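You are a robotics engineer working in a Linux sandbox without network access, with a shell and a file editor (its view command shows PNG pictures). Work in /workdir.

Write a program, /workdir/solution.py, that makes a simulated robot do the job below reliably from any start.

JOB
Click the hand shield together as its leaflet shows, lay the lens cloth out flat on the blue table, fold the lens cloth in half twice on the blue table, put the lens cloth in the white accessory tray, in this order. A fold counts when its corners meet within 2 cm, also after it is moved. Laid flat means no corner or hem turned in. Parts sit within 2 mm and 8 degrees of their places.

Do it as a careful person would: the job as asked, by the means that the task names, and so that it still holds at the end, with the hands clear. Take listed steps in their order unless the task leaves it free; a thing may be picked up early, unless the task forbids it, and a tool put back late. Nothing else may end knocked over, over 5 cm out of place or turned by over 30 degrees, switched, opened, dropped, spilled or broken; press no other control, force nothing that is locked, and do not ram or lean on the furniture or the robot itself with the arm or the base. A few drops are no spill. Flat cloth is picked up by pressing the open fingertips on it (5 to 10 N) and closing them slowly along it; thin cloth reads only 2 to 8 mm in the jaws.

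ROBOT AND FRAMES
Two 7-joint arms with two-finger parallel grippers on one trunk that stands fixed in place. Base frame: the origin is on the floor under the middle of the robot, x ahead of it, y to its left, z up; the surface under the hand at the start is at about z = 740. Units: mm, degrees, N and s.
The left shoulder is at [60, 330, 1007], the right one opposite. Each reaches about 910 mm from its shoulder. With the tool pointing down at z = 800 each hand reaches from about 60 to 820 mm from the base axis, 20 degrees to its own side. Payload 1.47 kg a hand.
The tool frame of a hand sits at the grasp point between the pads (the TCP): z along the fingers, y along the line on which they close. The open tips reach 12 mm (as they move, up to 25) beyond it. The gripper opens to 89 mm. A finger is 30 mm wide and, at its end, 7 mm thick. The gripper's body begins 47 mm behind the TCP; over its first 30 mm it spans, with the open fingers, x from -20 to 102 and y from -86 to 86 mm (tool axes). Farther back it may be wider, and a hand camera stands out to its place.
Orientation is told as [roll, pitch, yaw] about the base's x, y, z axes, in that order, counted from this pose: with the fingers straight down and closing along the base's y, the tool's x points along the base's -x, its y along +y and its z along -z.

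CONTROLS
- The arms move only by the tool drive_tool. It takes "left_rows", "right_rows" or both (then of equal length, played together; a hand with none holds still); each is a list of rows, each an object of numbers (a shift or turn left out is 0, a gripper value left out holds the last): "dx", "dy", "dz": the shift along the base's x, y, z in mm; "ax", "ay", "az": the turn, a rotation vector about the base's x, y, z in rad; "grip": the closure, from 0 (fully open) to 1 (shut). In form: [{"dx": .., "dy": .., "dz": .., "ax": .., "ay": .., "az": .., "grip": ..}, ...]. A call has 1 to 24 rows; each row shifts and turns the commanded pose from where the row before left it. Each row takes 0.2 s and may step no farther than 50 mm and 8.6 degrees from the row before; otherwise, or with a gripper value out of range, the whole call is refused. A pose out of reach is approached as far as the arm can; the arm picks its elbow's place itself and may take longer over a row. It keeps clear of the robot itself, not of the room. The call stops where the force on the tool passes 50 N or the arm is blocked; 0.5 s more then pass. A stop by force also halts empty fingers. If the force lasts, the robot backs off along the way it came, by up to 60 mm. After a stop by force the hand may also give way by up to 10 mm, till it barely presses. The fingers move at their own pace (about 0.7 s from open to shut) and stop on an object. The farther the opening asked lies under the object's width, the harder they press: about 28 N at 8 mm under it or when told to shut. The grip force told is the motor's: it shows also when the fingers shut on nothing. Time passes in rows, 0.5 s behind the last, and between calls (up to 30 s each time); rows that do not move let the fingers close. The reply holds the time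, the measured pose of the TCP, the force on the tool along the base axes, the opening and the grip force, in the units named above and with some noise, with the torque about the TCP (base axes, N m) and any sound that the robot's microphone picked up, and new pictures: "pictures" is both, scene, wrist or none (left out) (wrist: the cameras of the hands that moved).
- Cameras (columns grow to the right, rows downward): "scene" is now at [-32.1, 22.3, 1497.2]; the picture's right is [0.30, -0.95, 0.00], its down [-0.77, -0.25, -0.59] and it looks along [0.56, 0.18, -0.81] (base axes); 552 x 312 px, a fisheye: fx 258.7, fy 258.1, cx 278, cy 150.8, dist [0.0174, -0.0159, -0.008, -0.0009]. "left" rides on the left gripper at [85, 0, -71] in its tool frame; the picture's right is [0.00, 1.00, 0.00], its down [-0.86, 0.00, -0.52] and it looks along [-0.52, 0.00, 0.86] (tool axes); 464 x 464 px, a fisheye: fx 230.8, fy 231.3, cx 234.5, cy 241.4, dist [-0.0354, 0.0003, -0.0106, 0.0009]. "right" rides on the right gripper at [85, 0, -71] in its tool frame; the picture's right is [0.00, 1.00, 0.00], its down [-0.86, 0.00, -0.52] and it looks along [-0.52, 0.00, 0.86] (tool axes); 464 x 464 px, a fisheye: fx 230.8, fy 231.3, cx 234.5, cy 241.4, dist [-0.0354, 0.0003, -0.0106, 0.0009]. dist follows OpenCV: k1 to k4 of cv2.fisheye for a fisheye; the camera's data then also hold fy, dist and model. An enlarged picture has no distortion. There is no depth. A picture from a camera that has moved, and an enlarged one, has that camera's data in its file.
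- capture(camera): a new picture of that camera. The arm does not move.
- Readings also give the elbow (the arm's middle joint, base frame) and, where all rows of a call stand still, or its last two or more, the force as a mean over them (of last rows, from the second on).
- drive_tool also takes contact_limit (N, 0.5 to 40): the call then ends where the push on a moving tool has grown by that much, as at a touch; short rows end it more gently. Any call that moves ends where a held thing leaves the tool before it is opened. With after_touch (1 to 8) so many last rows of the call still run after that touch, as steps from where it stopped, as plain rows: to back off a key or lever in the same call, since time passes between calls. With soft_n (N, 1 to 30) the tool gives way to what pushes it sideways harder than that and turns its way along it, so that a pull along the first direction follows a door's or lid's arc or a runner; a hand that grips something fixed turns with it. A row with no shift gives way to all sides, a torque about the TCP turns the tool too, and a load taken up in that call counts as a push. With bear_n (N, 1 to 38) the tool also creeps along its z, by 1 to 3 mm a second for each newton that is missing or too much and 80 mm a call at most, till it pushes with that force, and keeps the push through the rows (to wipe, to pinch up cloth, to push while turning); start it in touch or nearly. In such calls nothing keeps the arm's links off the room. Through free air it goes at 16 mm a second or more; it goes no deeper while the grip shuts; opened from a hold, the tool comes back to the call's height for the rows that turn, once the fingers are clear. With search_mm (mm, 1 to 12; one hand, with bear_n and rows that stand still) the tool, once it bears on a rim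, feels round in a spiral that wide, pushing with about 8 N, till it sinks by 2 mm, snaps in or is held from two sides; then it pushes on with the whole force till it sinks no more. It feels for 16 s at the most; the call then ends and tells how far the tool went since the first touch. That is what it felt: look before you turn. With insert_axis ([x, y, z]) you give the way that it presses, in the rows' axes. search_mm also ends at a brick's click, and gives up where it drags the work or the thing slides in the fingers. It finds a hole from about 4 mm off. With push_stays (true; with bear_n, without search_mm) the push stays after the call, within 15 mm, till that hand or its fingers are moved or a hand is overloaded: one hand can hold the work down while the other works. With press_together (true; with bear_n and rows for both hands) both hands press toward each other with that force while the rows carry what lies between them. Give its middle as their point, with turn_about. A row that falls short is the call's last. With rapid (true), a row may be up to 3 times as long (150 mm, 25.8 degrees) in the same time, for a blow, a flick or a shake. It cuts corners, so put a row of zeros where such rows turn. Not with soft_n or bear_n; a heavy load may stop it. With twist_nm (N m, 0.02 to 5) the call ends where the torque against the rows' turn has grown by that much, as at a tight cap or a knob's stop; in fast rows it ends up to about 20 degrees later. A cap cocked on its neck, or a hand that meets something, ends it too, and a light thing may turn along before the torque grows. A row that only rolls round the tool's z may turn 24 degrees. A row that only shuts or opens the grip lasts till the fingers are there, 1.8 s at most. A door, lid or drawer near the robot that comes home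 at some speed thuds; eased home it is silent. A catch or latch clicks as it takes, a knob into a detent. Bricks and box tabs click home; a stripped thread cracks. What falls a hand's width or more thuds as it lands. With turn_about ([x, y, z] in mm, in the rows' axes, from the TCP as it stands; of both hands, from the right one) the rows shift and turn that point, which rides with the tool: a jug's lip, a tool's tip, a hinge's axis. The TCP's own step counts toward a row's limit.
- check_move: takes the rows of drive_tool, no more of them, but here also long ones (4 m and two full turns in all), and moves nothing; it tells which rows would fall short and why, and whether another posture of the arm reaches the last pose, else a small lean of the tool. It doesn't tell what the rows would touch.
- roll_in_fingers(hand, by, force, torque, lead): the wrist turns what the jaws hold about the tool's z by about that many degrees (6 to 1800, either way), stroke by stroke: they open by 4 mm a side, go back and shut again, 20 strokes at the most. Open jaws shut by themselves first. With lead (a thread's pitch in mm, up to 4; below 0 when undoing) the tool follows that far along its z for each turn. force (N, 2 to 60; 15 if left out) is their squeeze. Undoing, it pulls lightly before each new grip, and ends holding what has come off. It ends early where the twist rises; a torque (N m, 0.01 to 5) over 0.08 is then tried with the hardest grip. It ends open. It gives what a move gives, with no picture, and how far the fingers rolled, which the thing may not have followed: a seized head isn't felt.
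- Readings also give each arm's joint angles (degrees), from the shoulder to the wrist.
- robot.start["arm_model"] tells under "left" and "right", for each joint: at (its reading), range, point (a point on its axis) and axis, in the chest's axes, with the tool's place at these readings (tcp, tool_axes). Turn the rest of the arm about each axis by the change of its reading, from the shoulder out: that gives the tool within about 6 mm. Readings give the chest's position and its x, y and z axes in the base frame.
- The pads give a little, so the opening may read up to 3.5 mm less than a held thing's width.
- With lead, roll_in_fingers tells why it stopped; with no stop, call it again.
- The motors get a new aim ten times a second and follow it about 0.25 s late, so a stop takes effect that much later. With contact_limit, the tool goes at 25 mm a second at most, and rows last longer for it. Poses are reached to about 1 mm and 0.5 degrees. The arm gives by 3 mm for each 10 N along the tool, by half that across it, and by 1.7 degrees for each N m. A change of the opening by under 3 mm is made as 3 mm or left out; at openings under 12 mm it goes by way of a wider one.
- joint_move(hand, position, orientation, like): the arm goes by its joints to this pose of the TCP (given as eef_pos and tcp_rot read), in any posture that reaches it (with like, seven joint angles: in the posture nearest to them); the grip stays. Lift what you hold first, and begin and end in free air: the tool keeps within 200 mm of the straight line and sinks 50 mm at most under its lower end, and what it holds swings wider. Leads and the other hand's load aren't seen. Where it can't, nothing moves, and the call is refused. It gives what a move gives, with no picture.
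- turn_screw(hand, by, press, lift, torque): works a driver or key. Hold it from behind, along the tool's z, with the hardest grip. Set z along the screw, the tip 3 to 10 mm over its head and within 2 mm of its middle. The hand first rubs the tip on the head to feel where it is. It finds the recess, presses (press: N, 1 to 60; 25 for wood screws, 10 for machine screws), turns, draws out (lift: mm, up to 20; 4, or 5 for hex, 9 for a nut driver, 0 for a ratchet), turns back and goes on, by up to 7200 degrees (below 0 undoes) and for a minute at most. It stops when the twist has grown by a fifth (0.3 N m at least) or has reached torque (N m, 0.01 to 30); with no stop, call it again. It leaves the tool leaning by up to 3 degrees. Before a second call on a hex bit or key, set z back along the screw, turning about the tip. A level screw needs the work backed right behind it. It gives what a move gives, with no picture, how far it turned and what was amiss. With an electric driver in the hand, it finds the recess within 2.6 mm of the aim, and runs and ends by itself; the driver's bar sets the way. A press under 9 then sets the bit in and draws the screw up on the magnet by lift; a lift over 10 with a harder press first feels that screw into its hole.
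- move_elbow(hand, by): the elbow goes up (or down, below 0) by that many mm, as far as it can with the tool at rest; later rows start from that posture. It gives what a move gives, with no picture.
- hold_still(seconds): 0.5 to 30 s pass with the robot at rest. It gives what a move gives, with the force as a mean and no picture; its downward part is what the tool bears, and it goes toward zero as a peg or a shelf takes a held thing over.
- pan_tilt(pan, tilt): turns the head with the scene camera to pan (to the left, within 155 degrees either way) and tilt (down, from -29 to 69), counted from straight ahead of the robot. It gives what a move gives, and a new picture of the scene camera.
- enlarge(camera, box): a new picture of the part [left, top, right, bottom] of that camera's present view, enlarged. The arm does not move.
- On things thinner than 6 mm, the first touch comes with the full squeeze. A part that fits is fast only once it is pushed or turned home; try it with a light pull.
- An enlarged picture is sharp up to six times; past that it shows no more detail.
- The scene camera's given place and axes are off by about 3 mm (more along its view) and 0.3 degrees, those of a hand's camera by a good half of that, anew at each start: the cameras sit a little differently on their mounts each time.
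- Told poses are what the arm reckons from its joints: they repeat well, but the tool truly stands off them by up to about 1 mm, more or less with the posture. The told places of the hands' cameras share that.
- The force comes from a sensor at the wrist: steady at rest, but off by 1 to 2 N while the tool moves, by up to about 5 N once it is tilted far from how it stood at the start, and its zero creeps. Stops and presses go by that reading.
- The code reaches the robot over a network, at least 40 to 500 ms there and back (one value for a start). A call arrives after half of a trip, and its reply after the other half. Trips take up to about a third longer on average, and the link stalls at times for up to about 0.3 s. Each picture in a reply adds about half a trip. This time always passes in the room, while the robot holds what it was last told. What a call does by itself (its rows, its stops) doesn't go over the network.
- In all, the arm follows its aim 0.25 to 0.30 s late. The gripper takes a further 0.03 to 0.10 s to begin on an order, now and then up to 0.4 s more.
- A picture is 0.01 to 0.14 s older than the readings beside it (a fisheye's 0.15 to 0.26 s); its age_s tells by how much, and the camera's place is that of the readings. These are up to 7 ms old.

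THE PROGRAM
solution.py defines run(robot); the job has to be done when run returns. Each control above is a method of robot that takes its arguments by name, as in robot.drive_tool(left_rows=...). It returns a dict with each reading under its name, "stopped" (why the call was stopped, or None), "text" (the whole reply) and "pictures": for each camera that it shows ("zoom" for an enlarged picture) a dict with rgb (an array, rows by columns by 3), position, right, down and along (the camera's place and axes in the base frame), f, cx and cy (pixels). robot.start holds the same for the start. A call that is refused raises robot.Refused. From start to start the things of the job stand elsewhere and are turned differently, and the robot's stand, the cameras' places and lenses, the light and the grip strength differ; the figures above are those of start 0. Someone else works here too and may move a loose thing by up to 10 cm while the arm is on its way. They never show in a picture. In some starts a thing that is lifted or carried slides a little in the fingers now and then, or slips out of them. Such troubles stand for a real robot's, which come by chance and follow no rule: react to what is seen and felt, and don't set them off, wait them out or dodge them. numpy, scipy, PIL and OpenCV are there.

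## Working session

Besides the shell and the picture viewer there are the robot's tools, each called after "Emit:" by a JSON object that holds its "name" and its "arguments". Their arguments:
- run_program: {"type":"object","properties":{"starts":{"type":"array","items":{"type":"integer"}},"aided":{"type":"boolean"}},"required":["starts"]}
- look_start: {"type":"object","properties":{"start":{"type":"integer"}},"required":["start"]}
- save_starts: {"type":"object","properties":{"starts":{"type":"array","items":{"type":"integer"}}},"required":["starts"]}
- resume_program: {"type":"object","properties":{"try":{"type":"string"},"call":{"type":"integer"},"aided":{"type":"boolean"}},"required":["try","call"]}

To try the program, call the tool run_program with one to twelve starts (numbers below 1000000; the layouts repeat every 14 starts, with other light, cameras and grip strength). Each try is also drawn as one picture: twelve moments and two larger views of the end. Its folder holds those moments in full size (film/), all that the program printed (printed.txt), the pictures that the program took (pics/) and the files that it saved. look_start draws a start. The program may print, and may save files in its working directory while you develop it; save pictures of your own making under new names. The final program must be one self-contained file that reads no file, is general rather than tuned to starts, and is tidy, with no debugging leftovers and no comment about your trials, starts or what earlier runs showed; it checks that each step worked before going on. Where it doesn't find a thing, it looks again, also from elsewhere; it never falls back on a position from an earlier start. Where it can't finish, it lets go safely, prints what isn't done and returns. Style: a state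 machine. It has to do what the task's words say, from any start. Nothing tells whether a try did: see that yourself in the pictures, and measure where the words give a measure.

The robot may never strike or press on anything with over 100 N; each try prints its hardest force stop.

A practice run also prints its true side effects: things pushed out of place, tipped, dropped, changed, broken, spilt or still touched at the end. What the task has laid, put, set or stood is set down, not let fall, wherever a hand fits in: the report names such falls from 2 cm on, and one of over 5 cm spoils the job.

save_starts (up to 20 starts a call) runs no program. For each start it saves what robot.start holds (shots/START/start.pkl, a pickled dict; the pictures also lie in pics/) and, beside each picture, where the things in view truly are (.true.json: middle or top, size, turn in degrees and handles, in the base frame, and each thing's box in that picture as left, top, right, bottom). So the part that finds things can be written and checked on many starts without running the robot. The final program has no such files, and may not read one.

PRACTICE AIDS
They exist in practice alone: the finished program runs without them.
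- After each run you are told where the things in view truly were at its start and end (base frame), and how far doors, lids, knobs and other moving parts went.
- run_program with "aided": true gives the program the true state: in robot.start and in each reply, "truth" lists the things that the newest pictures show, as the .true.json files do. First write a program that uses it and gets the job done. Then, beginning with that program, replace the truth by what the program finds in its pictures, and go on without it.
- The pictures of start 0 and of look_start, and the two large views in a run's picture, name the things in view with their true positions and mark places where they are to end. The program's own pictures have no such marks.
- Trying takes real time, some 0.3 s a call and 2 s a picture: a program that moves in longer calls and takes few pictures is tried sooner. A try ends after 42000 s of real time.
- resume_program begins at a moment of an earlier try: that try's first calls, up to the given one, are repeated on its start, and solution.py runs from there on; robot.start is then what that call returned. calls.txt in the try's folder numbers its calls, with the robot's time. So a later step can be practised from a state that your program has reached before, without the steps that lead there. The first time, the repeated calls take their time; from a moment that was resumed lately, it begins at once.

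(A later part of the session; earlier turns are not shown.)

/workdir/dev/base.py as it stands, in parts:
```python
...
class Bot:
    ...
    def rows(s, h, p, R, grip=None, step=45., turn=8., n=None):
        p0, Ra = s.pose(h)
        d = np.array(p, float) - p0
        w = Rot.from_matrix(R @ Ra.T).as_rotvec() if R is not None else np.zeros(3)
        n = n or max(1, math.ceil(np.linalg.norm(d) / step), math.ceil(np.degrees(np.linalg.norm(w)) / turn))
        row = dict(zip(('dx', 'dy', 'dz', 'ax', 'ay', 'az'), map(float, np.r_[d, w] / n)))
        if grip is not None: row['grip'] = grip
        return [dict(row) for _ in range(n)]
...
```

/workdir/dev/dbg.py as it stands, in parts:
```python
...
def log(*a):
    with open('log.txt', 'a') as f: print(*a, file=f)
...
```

```bash
cd /workdir; cat runs/067_*/printed.txt | cut -c1-220
```

```text
start    t302 Tf [ 25. 186.]  Tn,Ln,Lf [-2.  5. -5.  3. -2. -7.] z [3. 2. 1. 1.] all 12 top 17 w 18.1/0
down     t312 Tf [ 25. 186.]  Tn,Ln,Lf [-1.  5. -5.  3. -2. -7.] z [3. 2. 1. 1.] all 12 top 17 w 38.5/2 [-1.4  0.1  8.2]
swept    t314 Tf [ 24. 186.]  Tn,Ln,Lf [-1.  5. -4.  4. -2. -6.] z [3. 2. 1. 1.] all 11 top 23 w 11.8/7 [ 2.5 -0.2  7.6]
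shut     t317 Tf [ 20. 187.]  Tn,Ln,Lf [-2.  4. -5.  3. -2. -7.] z [3. 2. 1. 1.] all 11 top 22 w 3.3/28
up       t319 Tf [ 18. 187.]  Tn,Ln,Lf [-2.  5. -4.  4. -2. -6.] z [3. 2. 1. 1.] all 11 top 28 w 3.3/28
half     t323 Tf [ 64. 212.]  Tn,Ln,Lf [-2.  4. -4.  3. -2. -6.] z [3. 2. 1. 1.] all 10 top 67 w 3.3/28
there    t327 Tf [ 61. 441.]  Tn,Ln,Lf [-4. -1. -2.  0. -1. -6.] z [7. 6. 5. 5.] all 6 top 33 w 3.3/28
free     t330 Tf [ 61. 441.]  Tn,Ln,Lf [-4. -1. -2.  0. -1. -6.] z [7. 6. 5. 5.] all 6 top 19 w 40.0/0
rub      t341 Tf [ 61. 441.]  Tn,Ln,Lf [-4. -1. -2.  0. -1. -5.] z [6. 6. 5. 5.] all 5 top 19 w 25.9/0 3 -8 0
rub      t348 Tf [ 61. 441.]  Tn,Ln,Lf [-4. -1. -2.  0. -1. -5.] z [7. 6. 5. 5.] all 5 top 19 w 25.9/0 3 0 8
rub      t355 Tf [ 69. 448.]  Tn,Ln,Lf [-3. -1. -1.  0. -0. -6.] z [7. 6. 5. 5.] all 6 top 18 w 25.9/0 8 8 -8
```

```bash
cd /workdir; python3 dev/v70.py 066 strip,stowed 2>&1 | cut -c1-200; cat dev/pv.py
```

```text
173 t1084 p105 strip   [[0,175,6],[288,211,7],[0,174,2],[292,210,7]] pairs  4  4 295x149/  7 mis [6, 4, 5]  {ok: True}
173 t1165 p113 stowed  [[203,443,16],[204,439,5],[210,443,12],[207,439,7]] all 12/ 7 149x147/  4 mis [7, 4, 5]  {ok: True, fills: True, scatter: 2.7, curl: 1.1}
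173 t1618 p158 strip   [[36,43,1],[36,334,1],[284,32,6],[292,326,8]] pairs 248 256 296x293/  0 mis [5, 1, 3]  {ok: False}
174 t 573 p052 strip   [[3,174,9],[290,206,17],[1,169,4],[292,208,1]] pairs  7 16 298x148/  7 mis [10, 2, 4]  {ok: True}
174 t 665 p060 stowed  [[222,463,14],[225,448,5],[227,464,9],[230,457,6]] all 18/16 151x150/  2 mis [6, 4, 9]  {ok: False, fills: True, scatter: 19.8, curl: 0.0}
174 t1497 p121 strip   [[-1,176,6],[289,213,1],[-7,170,1],[286,211,1]] pairs 10  4 296x148/  8 mis [5, 5, 6]  {ok: True}
174 t1597 p129 stowed  [[223,461,15],[229,451,10],[230,465,12],[232,459,12]] all 14/14 150x147/  3 mis [6, 4, 9]  {ok: True, fills: True, scatter: 10.7, curl: 0.4}
175 t 723 p063 strip   [[1,177,4],[294,209,1],[5,176,1],[299,198,3]] pairs  5 12 301x147/  6 mis [9, 2, 4]  {ok: True}
175 t 826 p071 stowed  [[211,437,11],[220,447,5],[221,451,13],[223,457,6]] all 24/23 149x152/  1 mis [9, 5, 4]  {ok: False, fills: True, scatter: 22.7, curl: 0.0}
176 t 399 p042 strip   [[3,176,5],[291,209,12],[-9,173,2],[285,211,1]] pairs 13 13 300x147/  7 mis [8, 3, 8]  {ok: True}
176 t 484 p050 stowed  [[207,446,9],[215,450,6],[215,449,7],[217,455,6]] all 14/13 146x146/  5 mis [9, 9, 7]  {ok: True, fills: True, scatter: 9.8, curl: 0.0}
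176 t 933 p092 strip   [[-1,177,1],[291,209,3],[5,175,1],[297,197,7]] pairs  6 14 297x149/  6 mis [9, 2, 3]  {ok: True}
176 t1020 p099 stowed  [[198,434,5],[211,443,5],[213,451,10],[215,448,5]] all 23/23 119x140/  1 mis [61, 48, 20]  {ok: False, fills: False}
176 t1410 p130 strip   [[-3,173,6],[286,211,3],[-8,167,1],[286,206,1]] pairs  9  5 296x149/  7 mis [4, 2, 9]  {ok: True}
176 t1496 p138 stowed  [[213,453,13],[219,444,8],[222,453,13],[220,449,14]] all 12/11 149x149/ -1 mis [8, 5, 5]  {ok: True, fills: True, scatter: 10.9, curl: 0.2}
177 t 411 p042 strip   [[-1,174,6],[291,210,8],[-1,167,6],[291,209,1]] pairs  7  7 298x149/  7 mis [3, 2, 4]  {ok: True}
177 t 496 p050 stowed  [[194,439,7],[193,445,5],[202,444,9],[205,461,5]] all 25/25 151x150/ -2 mis [9, 9, 5]  {ok: True, fills: True, scatter: 9.9, curl: 0.0}
177 t 853 p082 strip   [[-3,175,4],[287,207,1],[0,173,3],[295,202,1]] pairs  4  9 298x146/  6 mis [5, 1, 7]  {ok: True}
177 t 948 p090 stowed  [[198,437,13],[201,436,5],[207,441,9],[206,440,8]] all 11/10 147x146/  0 mis [7, 3, 5]  {ok: True, fills: True, scatter: 10.4, curl: 0.0}
177 t1343 p125 strip   [[2,175,4],[294,210,1],[-4,169,1],[289,210,1]] pairs  9  5 300x148/  7 mis [6, 2, 3]  {ok: True}
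177 t1426 p133 stowed  [[226,472,16],[235,457,18],[235,471,24],[235,463,21]] all 18/17 152x150/  9 mis [7, 3, 8]  {ok: False, fills: True, scatter: 20.7, curl: 0.0}
177 t1638 p152 strip   [[0,175,7],[292,212,1],[-4,169,1],[288,209,1]] pairs  9  5 298x149/  7 mis [3, 3, 4]  {ok: True}
177 t1730 p160 stowed  [[211,444,15],[223,429,8],[219,445,10],[226,438,6]] all 20/19 153x148/ -1 mis [7, 4, 9]  {ok: False, fills: True, scatter: 24.4, curl: 0.0}
178 t1396 p113 strip   [[5,170,2],[291,214,5],[-5,172,1],[288,206,1]] pairs 10  9 299x149/  7 mis [6, 3, 3]  {ok: True}
178 t1487 p121 stowed  [[208,460,14],[218,462,5],[219,462,15],[216,467,13]] all 14/11 145x147/  6 mis [8, 7, 7]  {ok: False, fills: True, scatter: 15.9, curl: 0.0}
179 t 666 p070 strip   [[-6,167,7],[287,208,1],[2,172,2],[294,200,10]] pairs 11 14 300x149/  6 mis [13, 9, 10]  {ok: True}
179 t 749 p078 stowed  [[205,439,12],[205,447,10],[212,451,11],[215,459,5]] all 23/22 153x154/  4 mis [9, 5, 4]  {ok: False, fills: True, scatter: 21.6, curl: 0.0}
179 t1167 p107 strip   [[-5,153,13],[278,207,21],[-10,173,5],[270,203,11]] pairs 22 13 295x145/  7 mis [6, 6, 10]  {ok: True}
179 t1740 p156 strip   [[-4,176,7],[285,209,13],[2,176,1],[296,201,6]] pairs  8 15 298x148/  6 mis [12, 2, 8]  {ok: True}
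179 t1829 p164 stowed  [[212,440,12],[199,428,5],[204,439,6],[207,442,5]] all 19/18 141x147/  5 mis [11, 6, 8]  {ok: False, fills: True, scatter: 18.0, curl: 0.0}
180 t1723 p154 strip   [[-1,171,5],[286,212,1],[-2,169,1],[290,208,1]] pairs  5  6 295x151/  7 mis [8, 4, 4]  {ok: True}
180 t1811 p162 stowed  [[193,443,18],[192,423,9],[200,439,8],[194,425,11]] all 22/20 150x149/-13 mis [7, 3, 8]  {ok: False, fills: True, scatter: 34.5, curl: 0.0}
181 t 962 p091 strip   [[1,175,4],[293,212,1],[-2,175,2],[291,208,1]] pairs  4  4 297x148/  7 mis [3, 2, 4]  {ok: True}
181 t1041 p099 stowed  [[194,439,11],[195,421,10],[201,440,10],[196,426,15]] all 20/20 150x150/ -9 mis [8, 3, 9]  {ok: False, fills: True, scatter: 18.2, curl: 0.0}
181 t1698 p154 strip   [[3,177,1],[298,207,6],[1,170,4],[288,208,5]] pairs  8 10 298x148/  7 mis [4, 2, 3]  {ok: True}
181 t1782 p162 stowed  [[200,439,10],[212,429,5],[213,438,13],[212,434,6]] all 16/16 149x145/ -5 mis [7, 4, 4]  {ok: False, fills: True, scatter: 20.0, curl: 0.0}
182 t 626 p061 strip   [[0,175,2],[290,211,2],[-4,171,1],[286,210,1]] pairs  6  4 298x147/  7 mis [11, 3, 3]  {ok: True}
182 t 982 p089 strip   [[3,172,6],[288,211,5],[-4,174,1],[290,211,5]] pairs  9  2 295x147/  7 mis [5, 2, 5]  {ok: True}
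182 t1108 p099 stowed  [[190,433,16],[197,438,5],[199,436,10],[199,439,6]] all 15/11 149x150/  0 mis [8, 5, 4]  {ok: True, fills: True, scatter: 11.6, curl: 2.8}
182 t1522 p132 strip   [[2,174,6],[297,204,1],[-7,169,1],[284,206,1]] pairs 11 13 301x145/  8 mis [12, 7, 7]  {ok: True}
182 t1610 p140 stowed  [[201,442,12],[206,439,10],[210,447,8],[214,456,5]] all 20/19 147x146/ -3 mis [9, 7, 5]  {ok: False, fills: True, scatter: 19.3, curl: 0.0}
183 t1086 p089 strip   [[0,174,8],[286,212,5],[-2,174,1],[293,209,5]] pairs  7  8 298x149/  7 mis [4, 2, 4]  {ok: True}
183 t1188 p097 stowed  [[201,446,16],[205,443,5],[211,450,8],[207,443,5]] all 13/11 147x145/  5 mis [7, 6, 5]  {ok: True, fills: True, scatter: 13.2, curl: 0.0}
# plan views of saved looks: pv.py cols half step  run:start:picnum[@u,v] ...
import sys, glob, pickle, re; sys.path[:0] = ['/workdir', '/workdir/dev']
import solution as S; S.log = lambda *a: None
from solution import *
from PIL import Image
np.set_printoptions(suppress=True, precision=1, linewidth=200)
def zone_in(d):
    for l in open(d + '/log.txt'):
        if l.startswith('zone'): return np.array([float(x) for x in re.findall(r'[-\d.]+', l)])
    k = int(d.split('start')[-1]) % 14
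    return np.array((320, 322.5) if k in (0, 2, 3, 6, 9, 10) else (370, 122.5) if k in (7, 11) else (370, 172.5))
def load(spec):
    r, s, n = spec.split(':'); d = f'/workdir/runs/{int(r):03d}_start{s}'
    f = glob.glob(f'{d}/p_{int(n):03d}_*.pkl')[0]; return (*pickle.load(open(f, 'rb')), zone_in(d), f)
def corners_of(T):
    t = next((t for t in T or [] if t['name'] == 'lens cloth'), None)
    return None if t is None else np.array(t['own_corners'])
def view(spec, half, step, mark=True):
    spec, _, c = spec.partition('@'); pic, pos, axes, op, T, o, f = load(spec)
    if c == 'raw': im = cv2.resize(pic['rgb'], (int(2 * half / step) + 1,) * 2); P = None
    else:
        c = o + [float(x) for x in c.split(',')] if c else on_plane(pic, np.array(pic['rgb'].shape[1::-1]) / 2, TABLE)[:2] if pic.get('model') != 'fisheye' else o + [160, 170]
        P = Plan(pic, c, half, TABLE + 2, step); im = P.rgb.copy()
    K = corners_of(T)
    if mark and K is not None and P:
        for i, k in enumerate(K):
            q = P.cell(on_plane(pic, project(pic, k), TABLE + 2)).astype(int); cv2.circle(im, tuple(map(int, q)), 2, [(255, 0, 0), (0, 160, 0), (0, 0, 255), (200, 0, 200)][i], -1)
    if P: im = np.ascontiguousarray(im[::-1, ::-1])
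    cv2.putText(im, spec, (3, 14), 0, 0.45, (0, 0, 0), 1); return im
def tile(ims, cols):
    h, w = max(i.shape[0] for i in ims), max(i.shape[1] for i in ims); out = np.zeros((-(-len(ims) // cols) * h, cols * w, 3), np.uint8)
    for n, im in enumerate(ims): out[n // cols * h:n // cols * h + im.shape[0], n % cols * w:n % cols * w + im.shape[1]] = im
    Image.fromarray(out).save('/workdir/pics/m.png')
if __name__ == '__main__':
    tile([view(s, float(sys.argv[2]), float(sys.argv[3])) for s in sys.argv[4:]], int(sys.argv[1]))
```

```bash
cd /workdir; cat dev/flow3.py; python3 dev/flow3.py 066 2>&1 | sed 's/ sl \[/ s[/g' | cut -c1-1500
```

```text
import glob, sys, re
short = dict(SPREAD_CLOTH='S', LAY_BACK='L', TURN_CLOTH='T', SLIDE_CLOTH='sl', FOLD_ONCE='F1', SHIFT_STRIP='sh', TAKE_STRIP='tk', FOLD_AGAIN='F2', STOW_CLOTH='ST', MAKE_ROOM='room', RETURN_TRAY='ret')
why = {'no corner': 'nc', 'more than': 'mt', 'still doubled': 'db', 'too close': 'cl', 'not caught': 'miss', 'left the tool': 'slip', 'slipped': 'slip', 'blocked': 'blk'}
for f in sorted(glob.glob(f'/workdir/runs/{sys.argv[1]}_start*/log.txt')):
    out = []; last = None
    for l in open(f):
        if l.startswith('=='):
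            n, t = l.split()[1:3]; last = n
            if n in short: out.append(short[n] + (t[1:].join('()') if n in ('FOLD_ONCE', 'MAKE_ROOM', 'RETURN_TRAY') else ''))
        elif l.startswith('!!') and out: out[-1] += '!' + next((v for k, v in why.items() if k in l), 'x')
        elif l.startswith('  shape') and last == 'JUDGE_CLOTH' and out:
            a = float(l.split()[3]); m = re.search(r'size \[\s*([\d.]+)\s+([\d.]+).*misfit \[(.*)\]', l)
            out.append('[%.2f%s]' % (a, ' %dx%d %s' % (float(m[1]), float(m[2]), ','.join(x.rstrip('.') for x in m[3].split())) if m and a > .6 else '') if a > .45 else '')
    print(f.split('start')[1][:3], ' '.join(x for x in out if x), '\n')
172 room(212) S!mt S!mt S S!db S S!cl S S!mt S S [0.79 243x292 15,5,10] s[0.79 243x293 16,6,10] L [0.64 207x282 23,11,6] s[0.94 297x287 19,10,5] L [0.63 202x287 27,18,7] s[0.90 288x285 26,14,7] T [0.82 266x279 19,14,17] s[0.85 264x289 17,7,14] L [0.60] s[0.87 289x277 34,16,10] T [0.77 259x264 3,6,15] s[0.78 260x264 4,4,20] L [0.54] s[0.77 265x261 18,9,9] ret(1650) 

173 room(352) S [0.81 265x270 6,5,17] s[0.81 261x275 8,7,12] L [0.64 210x275 9,7,3] s[0.91 299x276 19,8,9] T [0.95 291x290 10,3,11] s[0.94 287x293 10,2,10] L [0.60] s[0.92 294x286 43,22,7] T [0.85 278x280 36,13,9] s[0.92 291x292 45,20,4] L [0.65 208x288 42,21,8] s[0.94 298x289 42,17,4] T [0.94 291x288 8,6,12] s[0.95 289x297 6,3,5] S!mt S [0.89 266x295 13,5,27] s[0.88 266x296 13,6,27] L [0.71 219x289 5,5,3] s[0.96 296x290 8,7,4] F1(1043) sh tk F2 ST S!mt S S!mt S!mt S [0.77 245x283 22,16,24] s[0.77 244x287 20,17,11] L [0.70 213x292 11,4,7] s[0.97 296x293 5,1,3] F1(1605)!miss [0.53] ret(1637) 

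174 room(224) S!nc S!nc S [0.83 253x294 3,3,4] s[0.82 254x292 5,5,4] L [0.68 208x293 6,4,3] s[0.96 297x291 9,4,4] F1(530) sh tk F2 ST!x S!miss S!nc S [0.80 250x289 20,9,15] s[0.80 251x288 21,10,15] L [0.69 215x292 28,4,3] s[0.95 297x291 23,5,6] L [0.55] s[0.92 296x287 35,21,4] T [0.90 277x292 19,7,18] s[0.90 277x292 20,7,17] s[0.93 284x297 25,5,7] L [0.64 212x271 19,12,17] s[0.91 291x284 23,6,5] s[0.93 287x293 25,6,6] L [0.62 201x287 28,18,9] s[0.92 290x287 32,17,7] T [0.81 265x274 26,11,36] s[0.84 262x285 24,14,37] s[0.85 263x292 23,11,35] S [0.81 252x290 7,4,9] s[0.82 252x290 7,4,9] s[0.81 251x291 6,4,7] L [0.67 207x292 10,4,6] s[0.95 295x287 7,3,5] F1(1456) sh tk F2 ST ret(1597) 

175 room(200) S!mt S [0.74 264x250 44,29,34] L [0.70 221x287 19,13,4] s[0.95 297x290 28,10,5] L [0.66 217x278 23,18,14] s[0.94 297x288 36,18,8] s[0.94 290x295 34,18,6] s[0.94 290x295 34,18,6] s[0.94 290x295 34,18,7] T [0.92 293x285 17,15,9] s[0.92 293x285 17,15,10] s[0.92 293x284 15,15,11] s[0.92 291x286 17,15,9] s[0.92 291x287 15,15,7] L [0.67 209x290 10,3,2] s[0.68 213x291 12,5,3] s[0.96 297x291 11,8,3] F1(685) sh tk F2 ST!x S [0.47] S!mt S!db S!cl S!cl S [0.70 258x242 9,7,8] L [0.53] s[0.75 293x238 34,21,7] T [0.73 227x288 6,8,17] s[0.82 258x285 9,5,20] s[0.82 258x285 10,6,20] s[0.83 256x289 11,6,21] s[0.83 257x289 12,7,21] L [0.64 203x290 13,16,8] s[0.89 284x287 22,15,8] L [0.66 208x290 20,17,7] s[0.89 282x286 22,12,9] T [0.73 252x256 5,14,21] s[0.73 255x255 7,15,21] s[0.76 268x253 11,8,16] L [0.63 215x259 5,2,8] s[0.87 299x258 12,4,20] s[0.85 294x258 13,2,19] sl ret(1770) 

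176 room(173) S [0.75 254x262 9,4,30] L [0.67 207x293 12,11,6] s[0.95 296x289 8,7,7] F1(359) sh tk F2 ST S!db S!mt S S [0.80 245x293 22,14,21] s[0.79 246x290 21,13,20] L [0.63 192x291 14,7,8] s[0.96 297x291 7,3,3] F1(892) sh tk F2 ST!x S!mt S!mt S!mt S [0.76 241x285 19,4,8] s[0.75 242x281 21,4,7] L [0.62 193x289 13,9,8] s[0.95 297x288 7,6,6] F1(1370) sh tk F2 ST ret(1496) 

177 room(186) S [0.82 251x295 11,5,4] L [0.71 221x292 8,5,6] s[0.96 300x290 9,11,5] s[0.96 296x291 8,4,4] F1(373) sh tk F2 ST S!nc S!db S!nc S [0.82 254x291 11,4,11] s[0.82 253x293 10,5,11] L [0.65 206x287 10,7,7] s[0.96 297x289 9,4,6] F1(812) sh tk F2 ST S!db S S [0.86 265x292 31,3,5] L [0.68 208x293 7,3,3] s[0.96 297x293 5,5,2] F1(1302) sh tk F2 ST!x S [0.79 262x270 10,7,28] s[0.84 264x285 11,4,8] L [0.72 220x293 4,3,2] s[0.96 298x291 7,2,3] F1(1600) sh tk F2 ST!x ret(1736) 

178 room(266) S!db S [0.85 265x288 16,7,7] s[0.85 262x294 25,7,4] L [0.68 208x292 10,3,3] s[0.97 297x292 12,3,4] L [0.69 211x291 13,5,6] s[0.96 297x291 14,4,5] T!slip S!blk S [0.73 253x256 9,5,13] L [0.62 211x264 11,5,11] s[0.86 297x260 12,5,9] T [0.86 277x277 17,9,14] s[0.90 278x293 14,16,9] L [0.67 209x288 10,4,7] s[0.93 294x286 15,7,6] s[0.93 287x292 16,7,5] L [0.69 217x287 13,5,8] s[0.95 297x287 17,7,7] T [0.80 267x275 24,22,27] s[0.83 267x279 13,8,21] L [0.60] s[0.84 272x282 26,7,6] S [0.76 278x250 36,19,29] s[0.79 286x252 32,14,25] L [0.69 215x285 5,4,9] s[0.96 297x290 9,5,4] F1(1354) sh tk F2 ST!x S!nc S!nc S!nc ret(1614) 

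179 room(218) S!mt S!mt S!cl S [0.82 250x293 11,3,16] s[0.81 250x290 10,2,11] L [0.67 205x294 9,5,4] s[0.97 298x292 8,5,5] F1(625) sh tk F2 ST!x S!miss S!miss S!nc S!nc S [0.78 241x291 14,2,3] L [0.62 207x264 8,6,25] s[0.96 296x291 15,4,2] L [0.68 210x293 11,4,6] s[0.96 297x291 18,6,2] T [0.93 290x288 10,5,7] F1(1130) sh tk F2!x S!mt S [0.67 240x254 14,7,5] L [0.60] s[0.85 296x257 6,3,4] T [0.78 246x280 11,6,18] L [0.63 193x291 5,2,8] s[0.86 266x290 10,4,8] L [0.58] s[0.86 266x290 8,3,7] T [0.87 288x277 14,21,13] s[0.89 287x284 20,18,11] L [0.64 200x287 10,4,6] s[0.95 297x288 9,6,5] F1(1704) sh tk F2 ST!x ret(1832) 

180 room(180) S [0.85 289x264 9,8,14] L [0.61 212x263 21,7,6] s[0.84 298x254 15,4,9] T [0.81 251x291 12,11,12] s[0.87 268x291 7,6,10] L [0.63 194x290 5,8,9] s[0.87 271x291 19,11,8] L [0.64 194x291 7,3,10] s[0.85 268x287 19,10,5] T!slip S!nc S!nc S!miss S [0.68 249x239 10,6,23] s[0.69 255x238 10,6,19] L [0.63 220x256 11,4,9] s[0.85 296x256 14,4,8] T [0.78 248x280 11,5,17] s[0.85 261x289 9,3,9] s[0.86 261x292 10,3,8] L [0.63 193x294 11,3,9] s[0.86 267x291 11,3,7] L [0.63 192x292 9,3,11] s[0.86 266x290 9,3,7] T [0.71 264x237 13,5,20] L [0.55] s[0.78 276x250 10,7,14] s[0.76 273x244 9,5,16] S [0.61 235x225 21,11,47] L [0.50] s[0.70 287x218 15,17,16] T [0.61 221x250 29,18,37] s[0.72 248x258 21,13,23] L [0.50] s[0.75 274x249 32,12,10] T [0.73 256x254 18,10,36] s[0.78 265x259 13,10,34] s[0.80 275x261 14,11,21] L [0.59] s[0.84 293x260 30,14,9] T [0.73 247x271 33,18,24] s[0.80 261x277 32,17,12] S [0.74 266x247 11,1,28] L [0.70 224x279 12,7,6] s[0.98 303x292 9,6,6] s[0.97 298x292 9,4,5] F1(1687) sh tk F2 ST!x ret(1813) 

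181 room(182) S [0.85 256x295 8,3,12] s[0.85 255x294 8,3,13] L [0.69 211x295 7,4,3] s[0.97 299x291 8,7,3] s[0.96 291x297 9,3,5] L [0.62 196x289 30,16,8] s[0.87 273x288 22,14,11] T [0.83 288x262 14,13,13] s[0.87 285x278 18,12,10] L [0.61 204x272 13,9,8] s[0.89 296x273 21,9,8] T [0.94 290x288 10,4,12] s[0.95 289x294 10,4,10] L [0.63 194x291 8,4,8] s[0.86 266x290 11,3,7] S!db S!mt S [0.77 278x251 33,21,20] s[0.79 283x253 29,19,18] L [0.72 220x292 13,6,8] s[0.97 298x293 5,2,3] F1(923) sh tk F2 ST!x S!cl S!nc S [0.69 259x235 20,13,34] L [0.47] S [0.59] S!cl [0.49] S!nc S [0.78 259x275 14,15,11] s[0.79 261x279 21,13,6] L [0.71 219x290 7,4,6] s[0.97 297x290 6,2,5] F1(1663) sh tk F2 ST!x ret(1784) 

182 room(305) S!miss S [0.87 266x292 12,5,19] L [0.67 207x291 6,2,4] s[0.95 296x288 7,3,4] F1(583) sh tk F2 ST!x S!slip S [0.83 253x293 13,8,14] L [0.69 210x294 6,3,3] s[0.96 296x292 7,3,4] F1(940) sh tk sh tk F2 ST S!nc S S [0.83 279x267 20,18,16] s[0.84 279x270 26,16,14] L [0.65 201x292 13,8,10] s[0.96 296x290 7,3,4] F1(1478) sh tk F2 ST!x ret(1617) 

183 room(246) S [0.68 235x260 17,12,32] L [0.60] s[0.88 296x268 27,10,11] T [0.91 279x292 10,9,19] s[0.94 286x294 7,5,10] L [0.68 207x294 7,7,4] s[0.96 297x292 11,12,3] L [0.56] s[0.80 280x254 20,9,13] T [0.71 241x260 3,3,16] s[0.76 262x257 3,3,17] L [0.58] s[0.82 265x274 11,4,15] S!mt S [0.83 253x292 15,3,10] L [0.59] s[0.97 297x291 5,2,5] F1(1042) sh tk F2 ST S!miss S!db S [0.80 293x242 8,6,14] s[0.85 294x255 13,7,27] L [0.61 210x260 12,7,11] s[0.91 299x271 21,11,18] T [0.86 267x288 13,7,16] s[0.88 270x294 8,5,9] L [0.64 203x289 14,10,9] s[0.90 284x288 22,14,7] L [0.64 205x288 16,10,8] s[0.89 282x288 19,11,8] T [0.86 289x266 10,4,4] L [0.66 220x274 18,9,9] sl ret(1773) 
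```

```bash
cd /workdir; cat > dev/v73.py <<'EOF'
# outcome of each pass by its place in the sequence, and durations
import glob, sys, re, numpy as np, collections
dur = collections.defaultdict(list); rows = []; spreads = []
for run in sys.argv[1:]:
  for f in sorted(glob.glob(f'/workdir/runs/{run}_start*/log.txt')):
    ev = []
    for l in open(f):
        if l.startswith('=='): n, t = l.split()[1:3]; ev.append(dict(n=n, t=float(t[1:]), err=None, shape=None))
        elif l.startswith('!!') and ev: ev[-1]['err'] = l[3:30]
        elif l.startswith('  shape') and ev and ev[-1]['n'] == 'JUDGE_CLOTH':
            a = float(l.split()[3]); m = re.search(r'size \[\s*([\d.]+)\s+([\d.]+).*misfit \[(.*)\]', l)
            ev[-1]['shape'] = (a, (float(m[1]), float(m[2]), *[float(x) for x in m[3].split()]) if m else None)
    for a, b in zip(ev, ev[1:]): dur[a['n'] + ('!' if a['err'] else '')].append(b['t'] - a['t'])
    acts = []; shape = None
    for e in ev:
        if e['n'] == 'JUDGE_CLOTH': shape = e['shape']
        elif e['n'] in ('SPREAD_CLOTH', 'LAY_BACK', 'TURN_CLOTH', 'FOLD_ONCE', 'RETURN_TRAY'): acts.append((e['n'][0], e['err'], shape))
    k = 0
    for i, (n, err, shape) in enumerate(acts[:-1]):
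        if n == 'S':
            k = 0; nxt = acts[i + 1]
            spreads.append((acts[i - 1][0] + ('!' if acts[i - 1][1] else '') if i else '-', shape[0] if shape else 0, err, nxt[0] in 'LF', nxt[2][0] if nxt[2] else 0, nxt[0] == 'F' or (nxt[0] == 'L' and i + 2 < len(acts) and acts[i + 2][0] == 'F')))
        elif n in 'LT':
            k += 1; rows.append((k, n, shape, acts[i + 1][0] == 'F', acts[i + 1][2]))
for n, d in dur.items(): print('%-15s n %3d mean %.0f' % (n, len(d), np.mean(d)))
for k in range(1, 7):
    for n in 'LT':
        r = [x for x in rows if x[0] == k and x[1] == n]
        if r: print('pass', k, n, len(r), 'flat', sum(x[3] for x in r))
print('first pass by area')
for x in sorted([x for x in rows if x[0] == 1], key=lambda x: x[2][0]): print('  %.2f %s %s' % (x[2][0], x[2][1] and [int(v) for v in x[2][1]], 'FLAT' if x[3] else '-> %s' % (x[4] and x[4][1] and [int(v) for v in x[4][1]])))
print('spreads by what came before')
for key in sorted(set(s[0] for s in spreads)):
    for lo, hi in ((0, .3), (.3, .5), (.5, 2)):
        r = [s for s in spreads if s[0] == key and lo <= s[1] < hi]
        if r: print('  ', key, lo, hi, len(r), 'spread', sum(s[3] for s in r), 'big', sum(s[3] and s[4] > .735 for s in r), 'flat', sum(s[5] for s in r), dict(collections.Counter((s[2] or '')[:12] for s in r)))
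EOF
python3 dev/v73.py 059 066
```

```text
PREPARE         n  24 mean 8
SURVEY_BOARD    n  50 mean 9
FIND_PART       n 140 mean 6
PICK_PART       n 135 mean 8
LINE_UP         n 120 mean 14
SEAT_PART       n 120 mean 5
CHECK_PART      n 120 mean 3
LINE_UP!        n  22 mean 13
CLEAR_HANDS     n  21 mean 5
MAKE_ROOM       n  24 mean 20
JUDGE_CLOTH     n 766 mean 3
SPREAD_CLOTH!   n 126 mean 50
FREE_CLOTH      n 161 mean 8
SPREAD_CLOTH    n  90 mean 104
LAY_BACK        n 149 mean 42
SLIDE_CLOTH     n 277 mean 9
TURN_CLOTH      n  59 mean 46
FOLD_ONCE       n  38 mean 40
FOLD_AGAIN!     n   8 mean 46
FOLD_ONCE!      n   4 mean 35
RETURN_TRAY     n  24 mean 16
FOLD_AGAIN      n  30 mean 36
STOW_CLOTH      n  10 mean 36
FIND_PART!      n   6 mean 18
STAND_GRIP_UP   n   5 mean 47
STOW_CLOTH!     n  20 mean 36
LAY_BACK!       n   1 mean 26
SHIFT_STRIP     n  23 mean 13
TAKE_STRIP      n  23 mean 11
TURN_CLOTH!     n   2 mean 26
pass 1 L 71 flat 32
pass 2 L 14 flat 2
pass 2 T 23 flat 1
pass 3 L 21 flat 3
pass 3 T 11 flat 1
pass 4 L 22 flat 1
pass 4 T 5 flat 0
pass 5 L 6 flat 0
pass 5 T 17 flat 0
pass 6 L 16 flat 1
pass 6 T 5 flat 1
first pass by area
  0.55 [215, 224, 30, 19, 24] -> [289, 233, 13, 7, 15]
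  0.60 [232, 230, 13, 6, 12] -> [294, 257, 24, 9, 9]
  0.61 [237, 229, 29, 14, 46] -> [289, 227, 11, 5, 24]
  0.61 [235, 225, 21, 11, 47] -> [287, 218, 15, 17, 16]
  0.62 [224, 248, 7, 3, 9] -> [296, 238, 13, 6, 12]
  0.62 [252, 220, 22, 11, 12] -> [296, 263, 23, 18, 8]
  0.62 [241, 243, 40, 30, 17] -> [286, 294, 14, 7, 7]
  0.67 [252, 235, 17, 9, 33] -> [293, 249, 7, 5, 9]
  0.67 [240, 254, 14, 7, 5] -> [296, 257, 6, 3, 4]
  0.68 [235, 260, 17, 12, 32] -> [296, 268, 27, 10, 11]
  0.69 [250, 250, 22, 9, 8] -> [296, 252, 7, 4, 4]
  0.69 [246, 254, 32, 10, 15] -> [294, 263, 6, 6, 3]
  0.69 [255, 238, 10, 6, 19] -> [296, 256, 14, 4, 8]
  0.69 [259, 235, 20, 13, 34] -> [195, 216, 17, 21, 23]
  0.70 [258, 242, 9, 7, 8] -> [293, 238, 34, 21, 7]
  0.72 [264, 251, 22, 10, 23] -> [296, 292, 17, 3, 5]
  0.72 [250, 261, 19, 15, 25] -> [297, 282, 31, 18, 7]
  0.72 [255, 258, 27, 16, 14] FLAT
  0.73 [256, 260, 31, 14, 8] -> [294, 260, 14, 3, 5]
  0.73 [264, 250, 44, 31, 34] -> [294, 259, 19, 13, 13]
  0.73 [253, 256, 9, 5, 13] -> [297, 260, 12, 5, 9]
  0.74 [260, 253, 5, 3, 19] -> [297, 261, 4, 2, 10]
  0.74 [239, 277, 17, 11, 11] FLAT
  0.74 [264, 250, 44, 29, 34] -> [297, 290, 28, 10, 5]
  0.74 [266, 247, 11, 1, 28] FLAT
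  0.75 [254, 262, 9, 4, 30] FLAT
  0.75 [242, 281, 21, 4, 7] FLAT
  0.76 [284, 246, 35, 23, 10] FLAT
  0.76 [255, 264, 8, 3, 20] -> [296, 260, 5, 2, 4]
  0.76 [244, 272, 21, 13, 42] -> [294, 290, 11, 6, 3]
  0.77 [250, 278, 21, 17, 11] -> [297, 292, 25, 4, 4]
  0.77 [244, 287, 20, 17, 11] FLAT
  0.78 [268, 264, 37, 22, 39] -> [152, 112, 29, 18, 14]
  0.78 [241, 291, 14, 2, 3] -> [296, 291, 15, 4, 2]
  0.79 [250, 286, 18, 8, 8] -> [294, 288, 16, 3, 8]
  0.79 [250, 286, 15, 4, 4] FLAT
  0.79 [243, 293, 16, 6, 10] -> [297, 287, 19, 10, 5]
  0.79 [246, 290, 21, 13, 20] FLAT
  0.79 [286, 252, 32, 14, 25] FLAT
  0.79 [283, 253, 29, 19, 18] FLAT
  0.79 [261, 279, 21, 13, 6] FLAT
  0.80 [252, 292, 36, 16, 6] FLAT
  0.80 [251, 288, 21, 10, 15] -> [297, 291, 23, 5, 6]
  0.81 [272, 265, 22, 6, 24] -> [298, 262, 16, 7, 22]
  0.81 [253, 292, 27, 10, 3] -> [297, 292, 14, 4, 3]
  0.81 [276, 266, 26, 16, 16] FLAT
  0.81 [252, 289, 9, 5, 13] FLAT
  0.81 [259, 285, 20, 9, 5] -> [294, 283, 14, 7, 7]
  0.81 [261, 275, 8, 7, 12] -> [299, 276, 19, 8, 9]
  0.81 [251, 291, 6, 4, 7] FLAT
  0.81 [250, 290, 10, 2, 11] FLAT
  0.82 [284, 257, 24, 14, 22] FLAT
  0.82 [252, 294, 26, 4, 6] FLAT
  0.82 [254, 292, 5, 5, 4] FLAT
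  0.82 [251, 295, 11, 5, 4] FLAT
  0.82 [253, 293, 10, 5, 11] FLAT
  0.83 [254, 290, 9, 4, 8] FLAT
  0.83 [253, 293, 7, 4, 7] FLAT
  0.83 [258, 290, 17, 10, 6] -> [297, 292, 11, 3, 5]
  0.83 [253, 293, 13, 8, 14] FLAT
  0.83 [253, 292, 15, 3, 10] FLAT
  0.84 [264, 285, 11, 4, 8] FLAT
  0.84 [279, 270, 26, 16, 14] FLAT
  0.85 [288, 263, 23, 14, 18] FLAT
  0.85 [262, 294, 25, 7, 4] -> [297, 292, 12, 3, 4]
  0.85 [289, 264, 9, 8, 14] -> [298, 254, 15, 4, 9]
  0.85 [255, 294, 8, 3, 13] -> [291, 297, 9, 3, 5]
  0.85 [294, 255, 13, 7, 27] -> [299, 271, 21, 11, 18]
  0.86 [265, 292, 31, 3, 5] FLAT
  0.87 [266, 292, 12, 5, 19] FLAT
  0.88 [266, 296, 13, 6, 27] FLAT
spreads by what came before
   - 0 0.3 24 spread 12 big 10 flat 6 {'no corner tr': 2, 'the corner l': 1, '': 14, 'more than on': 4, 'the cloth is': 2, 'the fingers ': 1}
   F 0 0.3 26 spread 1 big 1 flat 1 {'no corner tr': 8, 'the corner l': 3, 'the cloth is': 5, '': 4, 'more than on': 3, 'the fingers ': 3}
   F 0.3 0.5 2 spread 0 big 0 flat 0 {'more than on': 1, 'the cloth ha': 1}
   F! 0.3 0.5 2 spread 0 big 0 flat 0 {'the cloth is': 2}
   F! 0.5 2 1 spread 0 big 0 flat 0 {'the corner l': 1}
   L 0 0.3 1 spread 1 big 0 flat 1 {'': 1}
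   L 0.3 0.5 1 spread 0 big 0 flat 0 {'': 1}
   L 0.5 2 11 spread 8 big 4 flat 1 {'more than on': 2, '': 8, 'the cloth is': 1}
   L! 0 0.3 1 spread 0 big 0 flat 0 {'the cloth is': 1}
   S 0 0.3 2 spread 1 big 1 flat 1 {'the fingers ': 1, '': 1}
   S 0.3 0.5 14 spread 6 big 5 flat 3 {'': 6, 'the corner l': 3, 'the cloth is': 2, 'more than on': 3}
   S 0.5 2 2 spread 0 big 0 flat 0 {'the cloth ha': 1, 'the corner l': 1}
   S! 0 0.3 50 spread 19 big 14 flat 9 {'the cloth is': 9, '': 21, 'more than on': 5, 'no corner tr': 13, 'the corner l': 1, 'the fingers ': 1}
   S! 0.3 0.5 74 spread 21 big 13 flat 8 {'': 32, 'more than on': 16, 'no corner tr': 11, 'the cloth is': 11, 'the corner l': 3, 'the fingers ': 1}
   T 0.5 2 3 spread 2 big 2 flat 2 {'more than on': 1, '': 2}
   T! 0.3 0.5 2 spread 0 big 0 flat 0 {'stopped in r': 1, 'no corner tr': 1}
```

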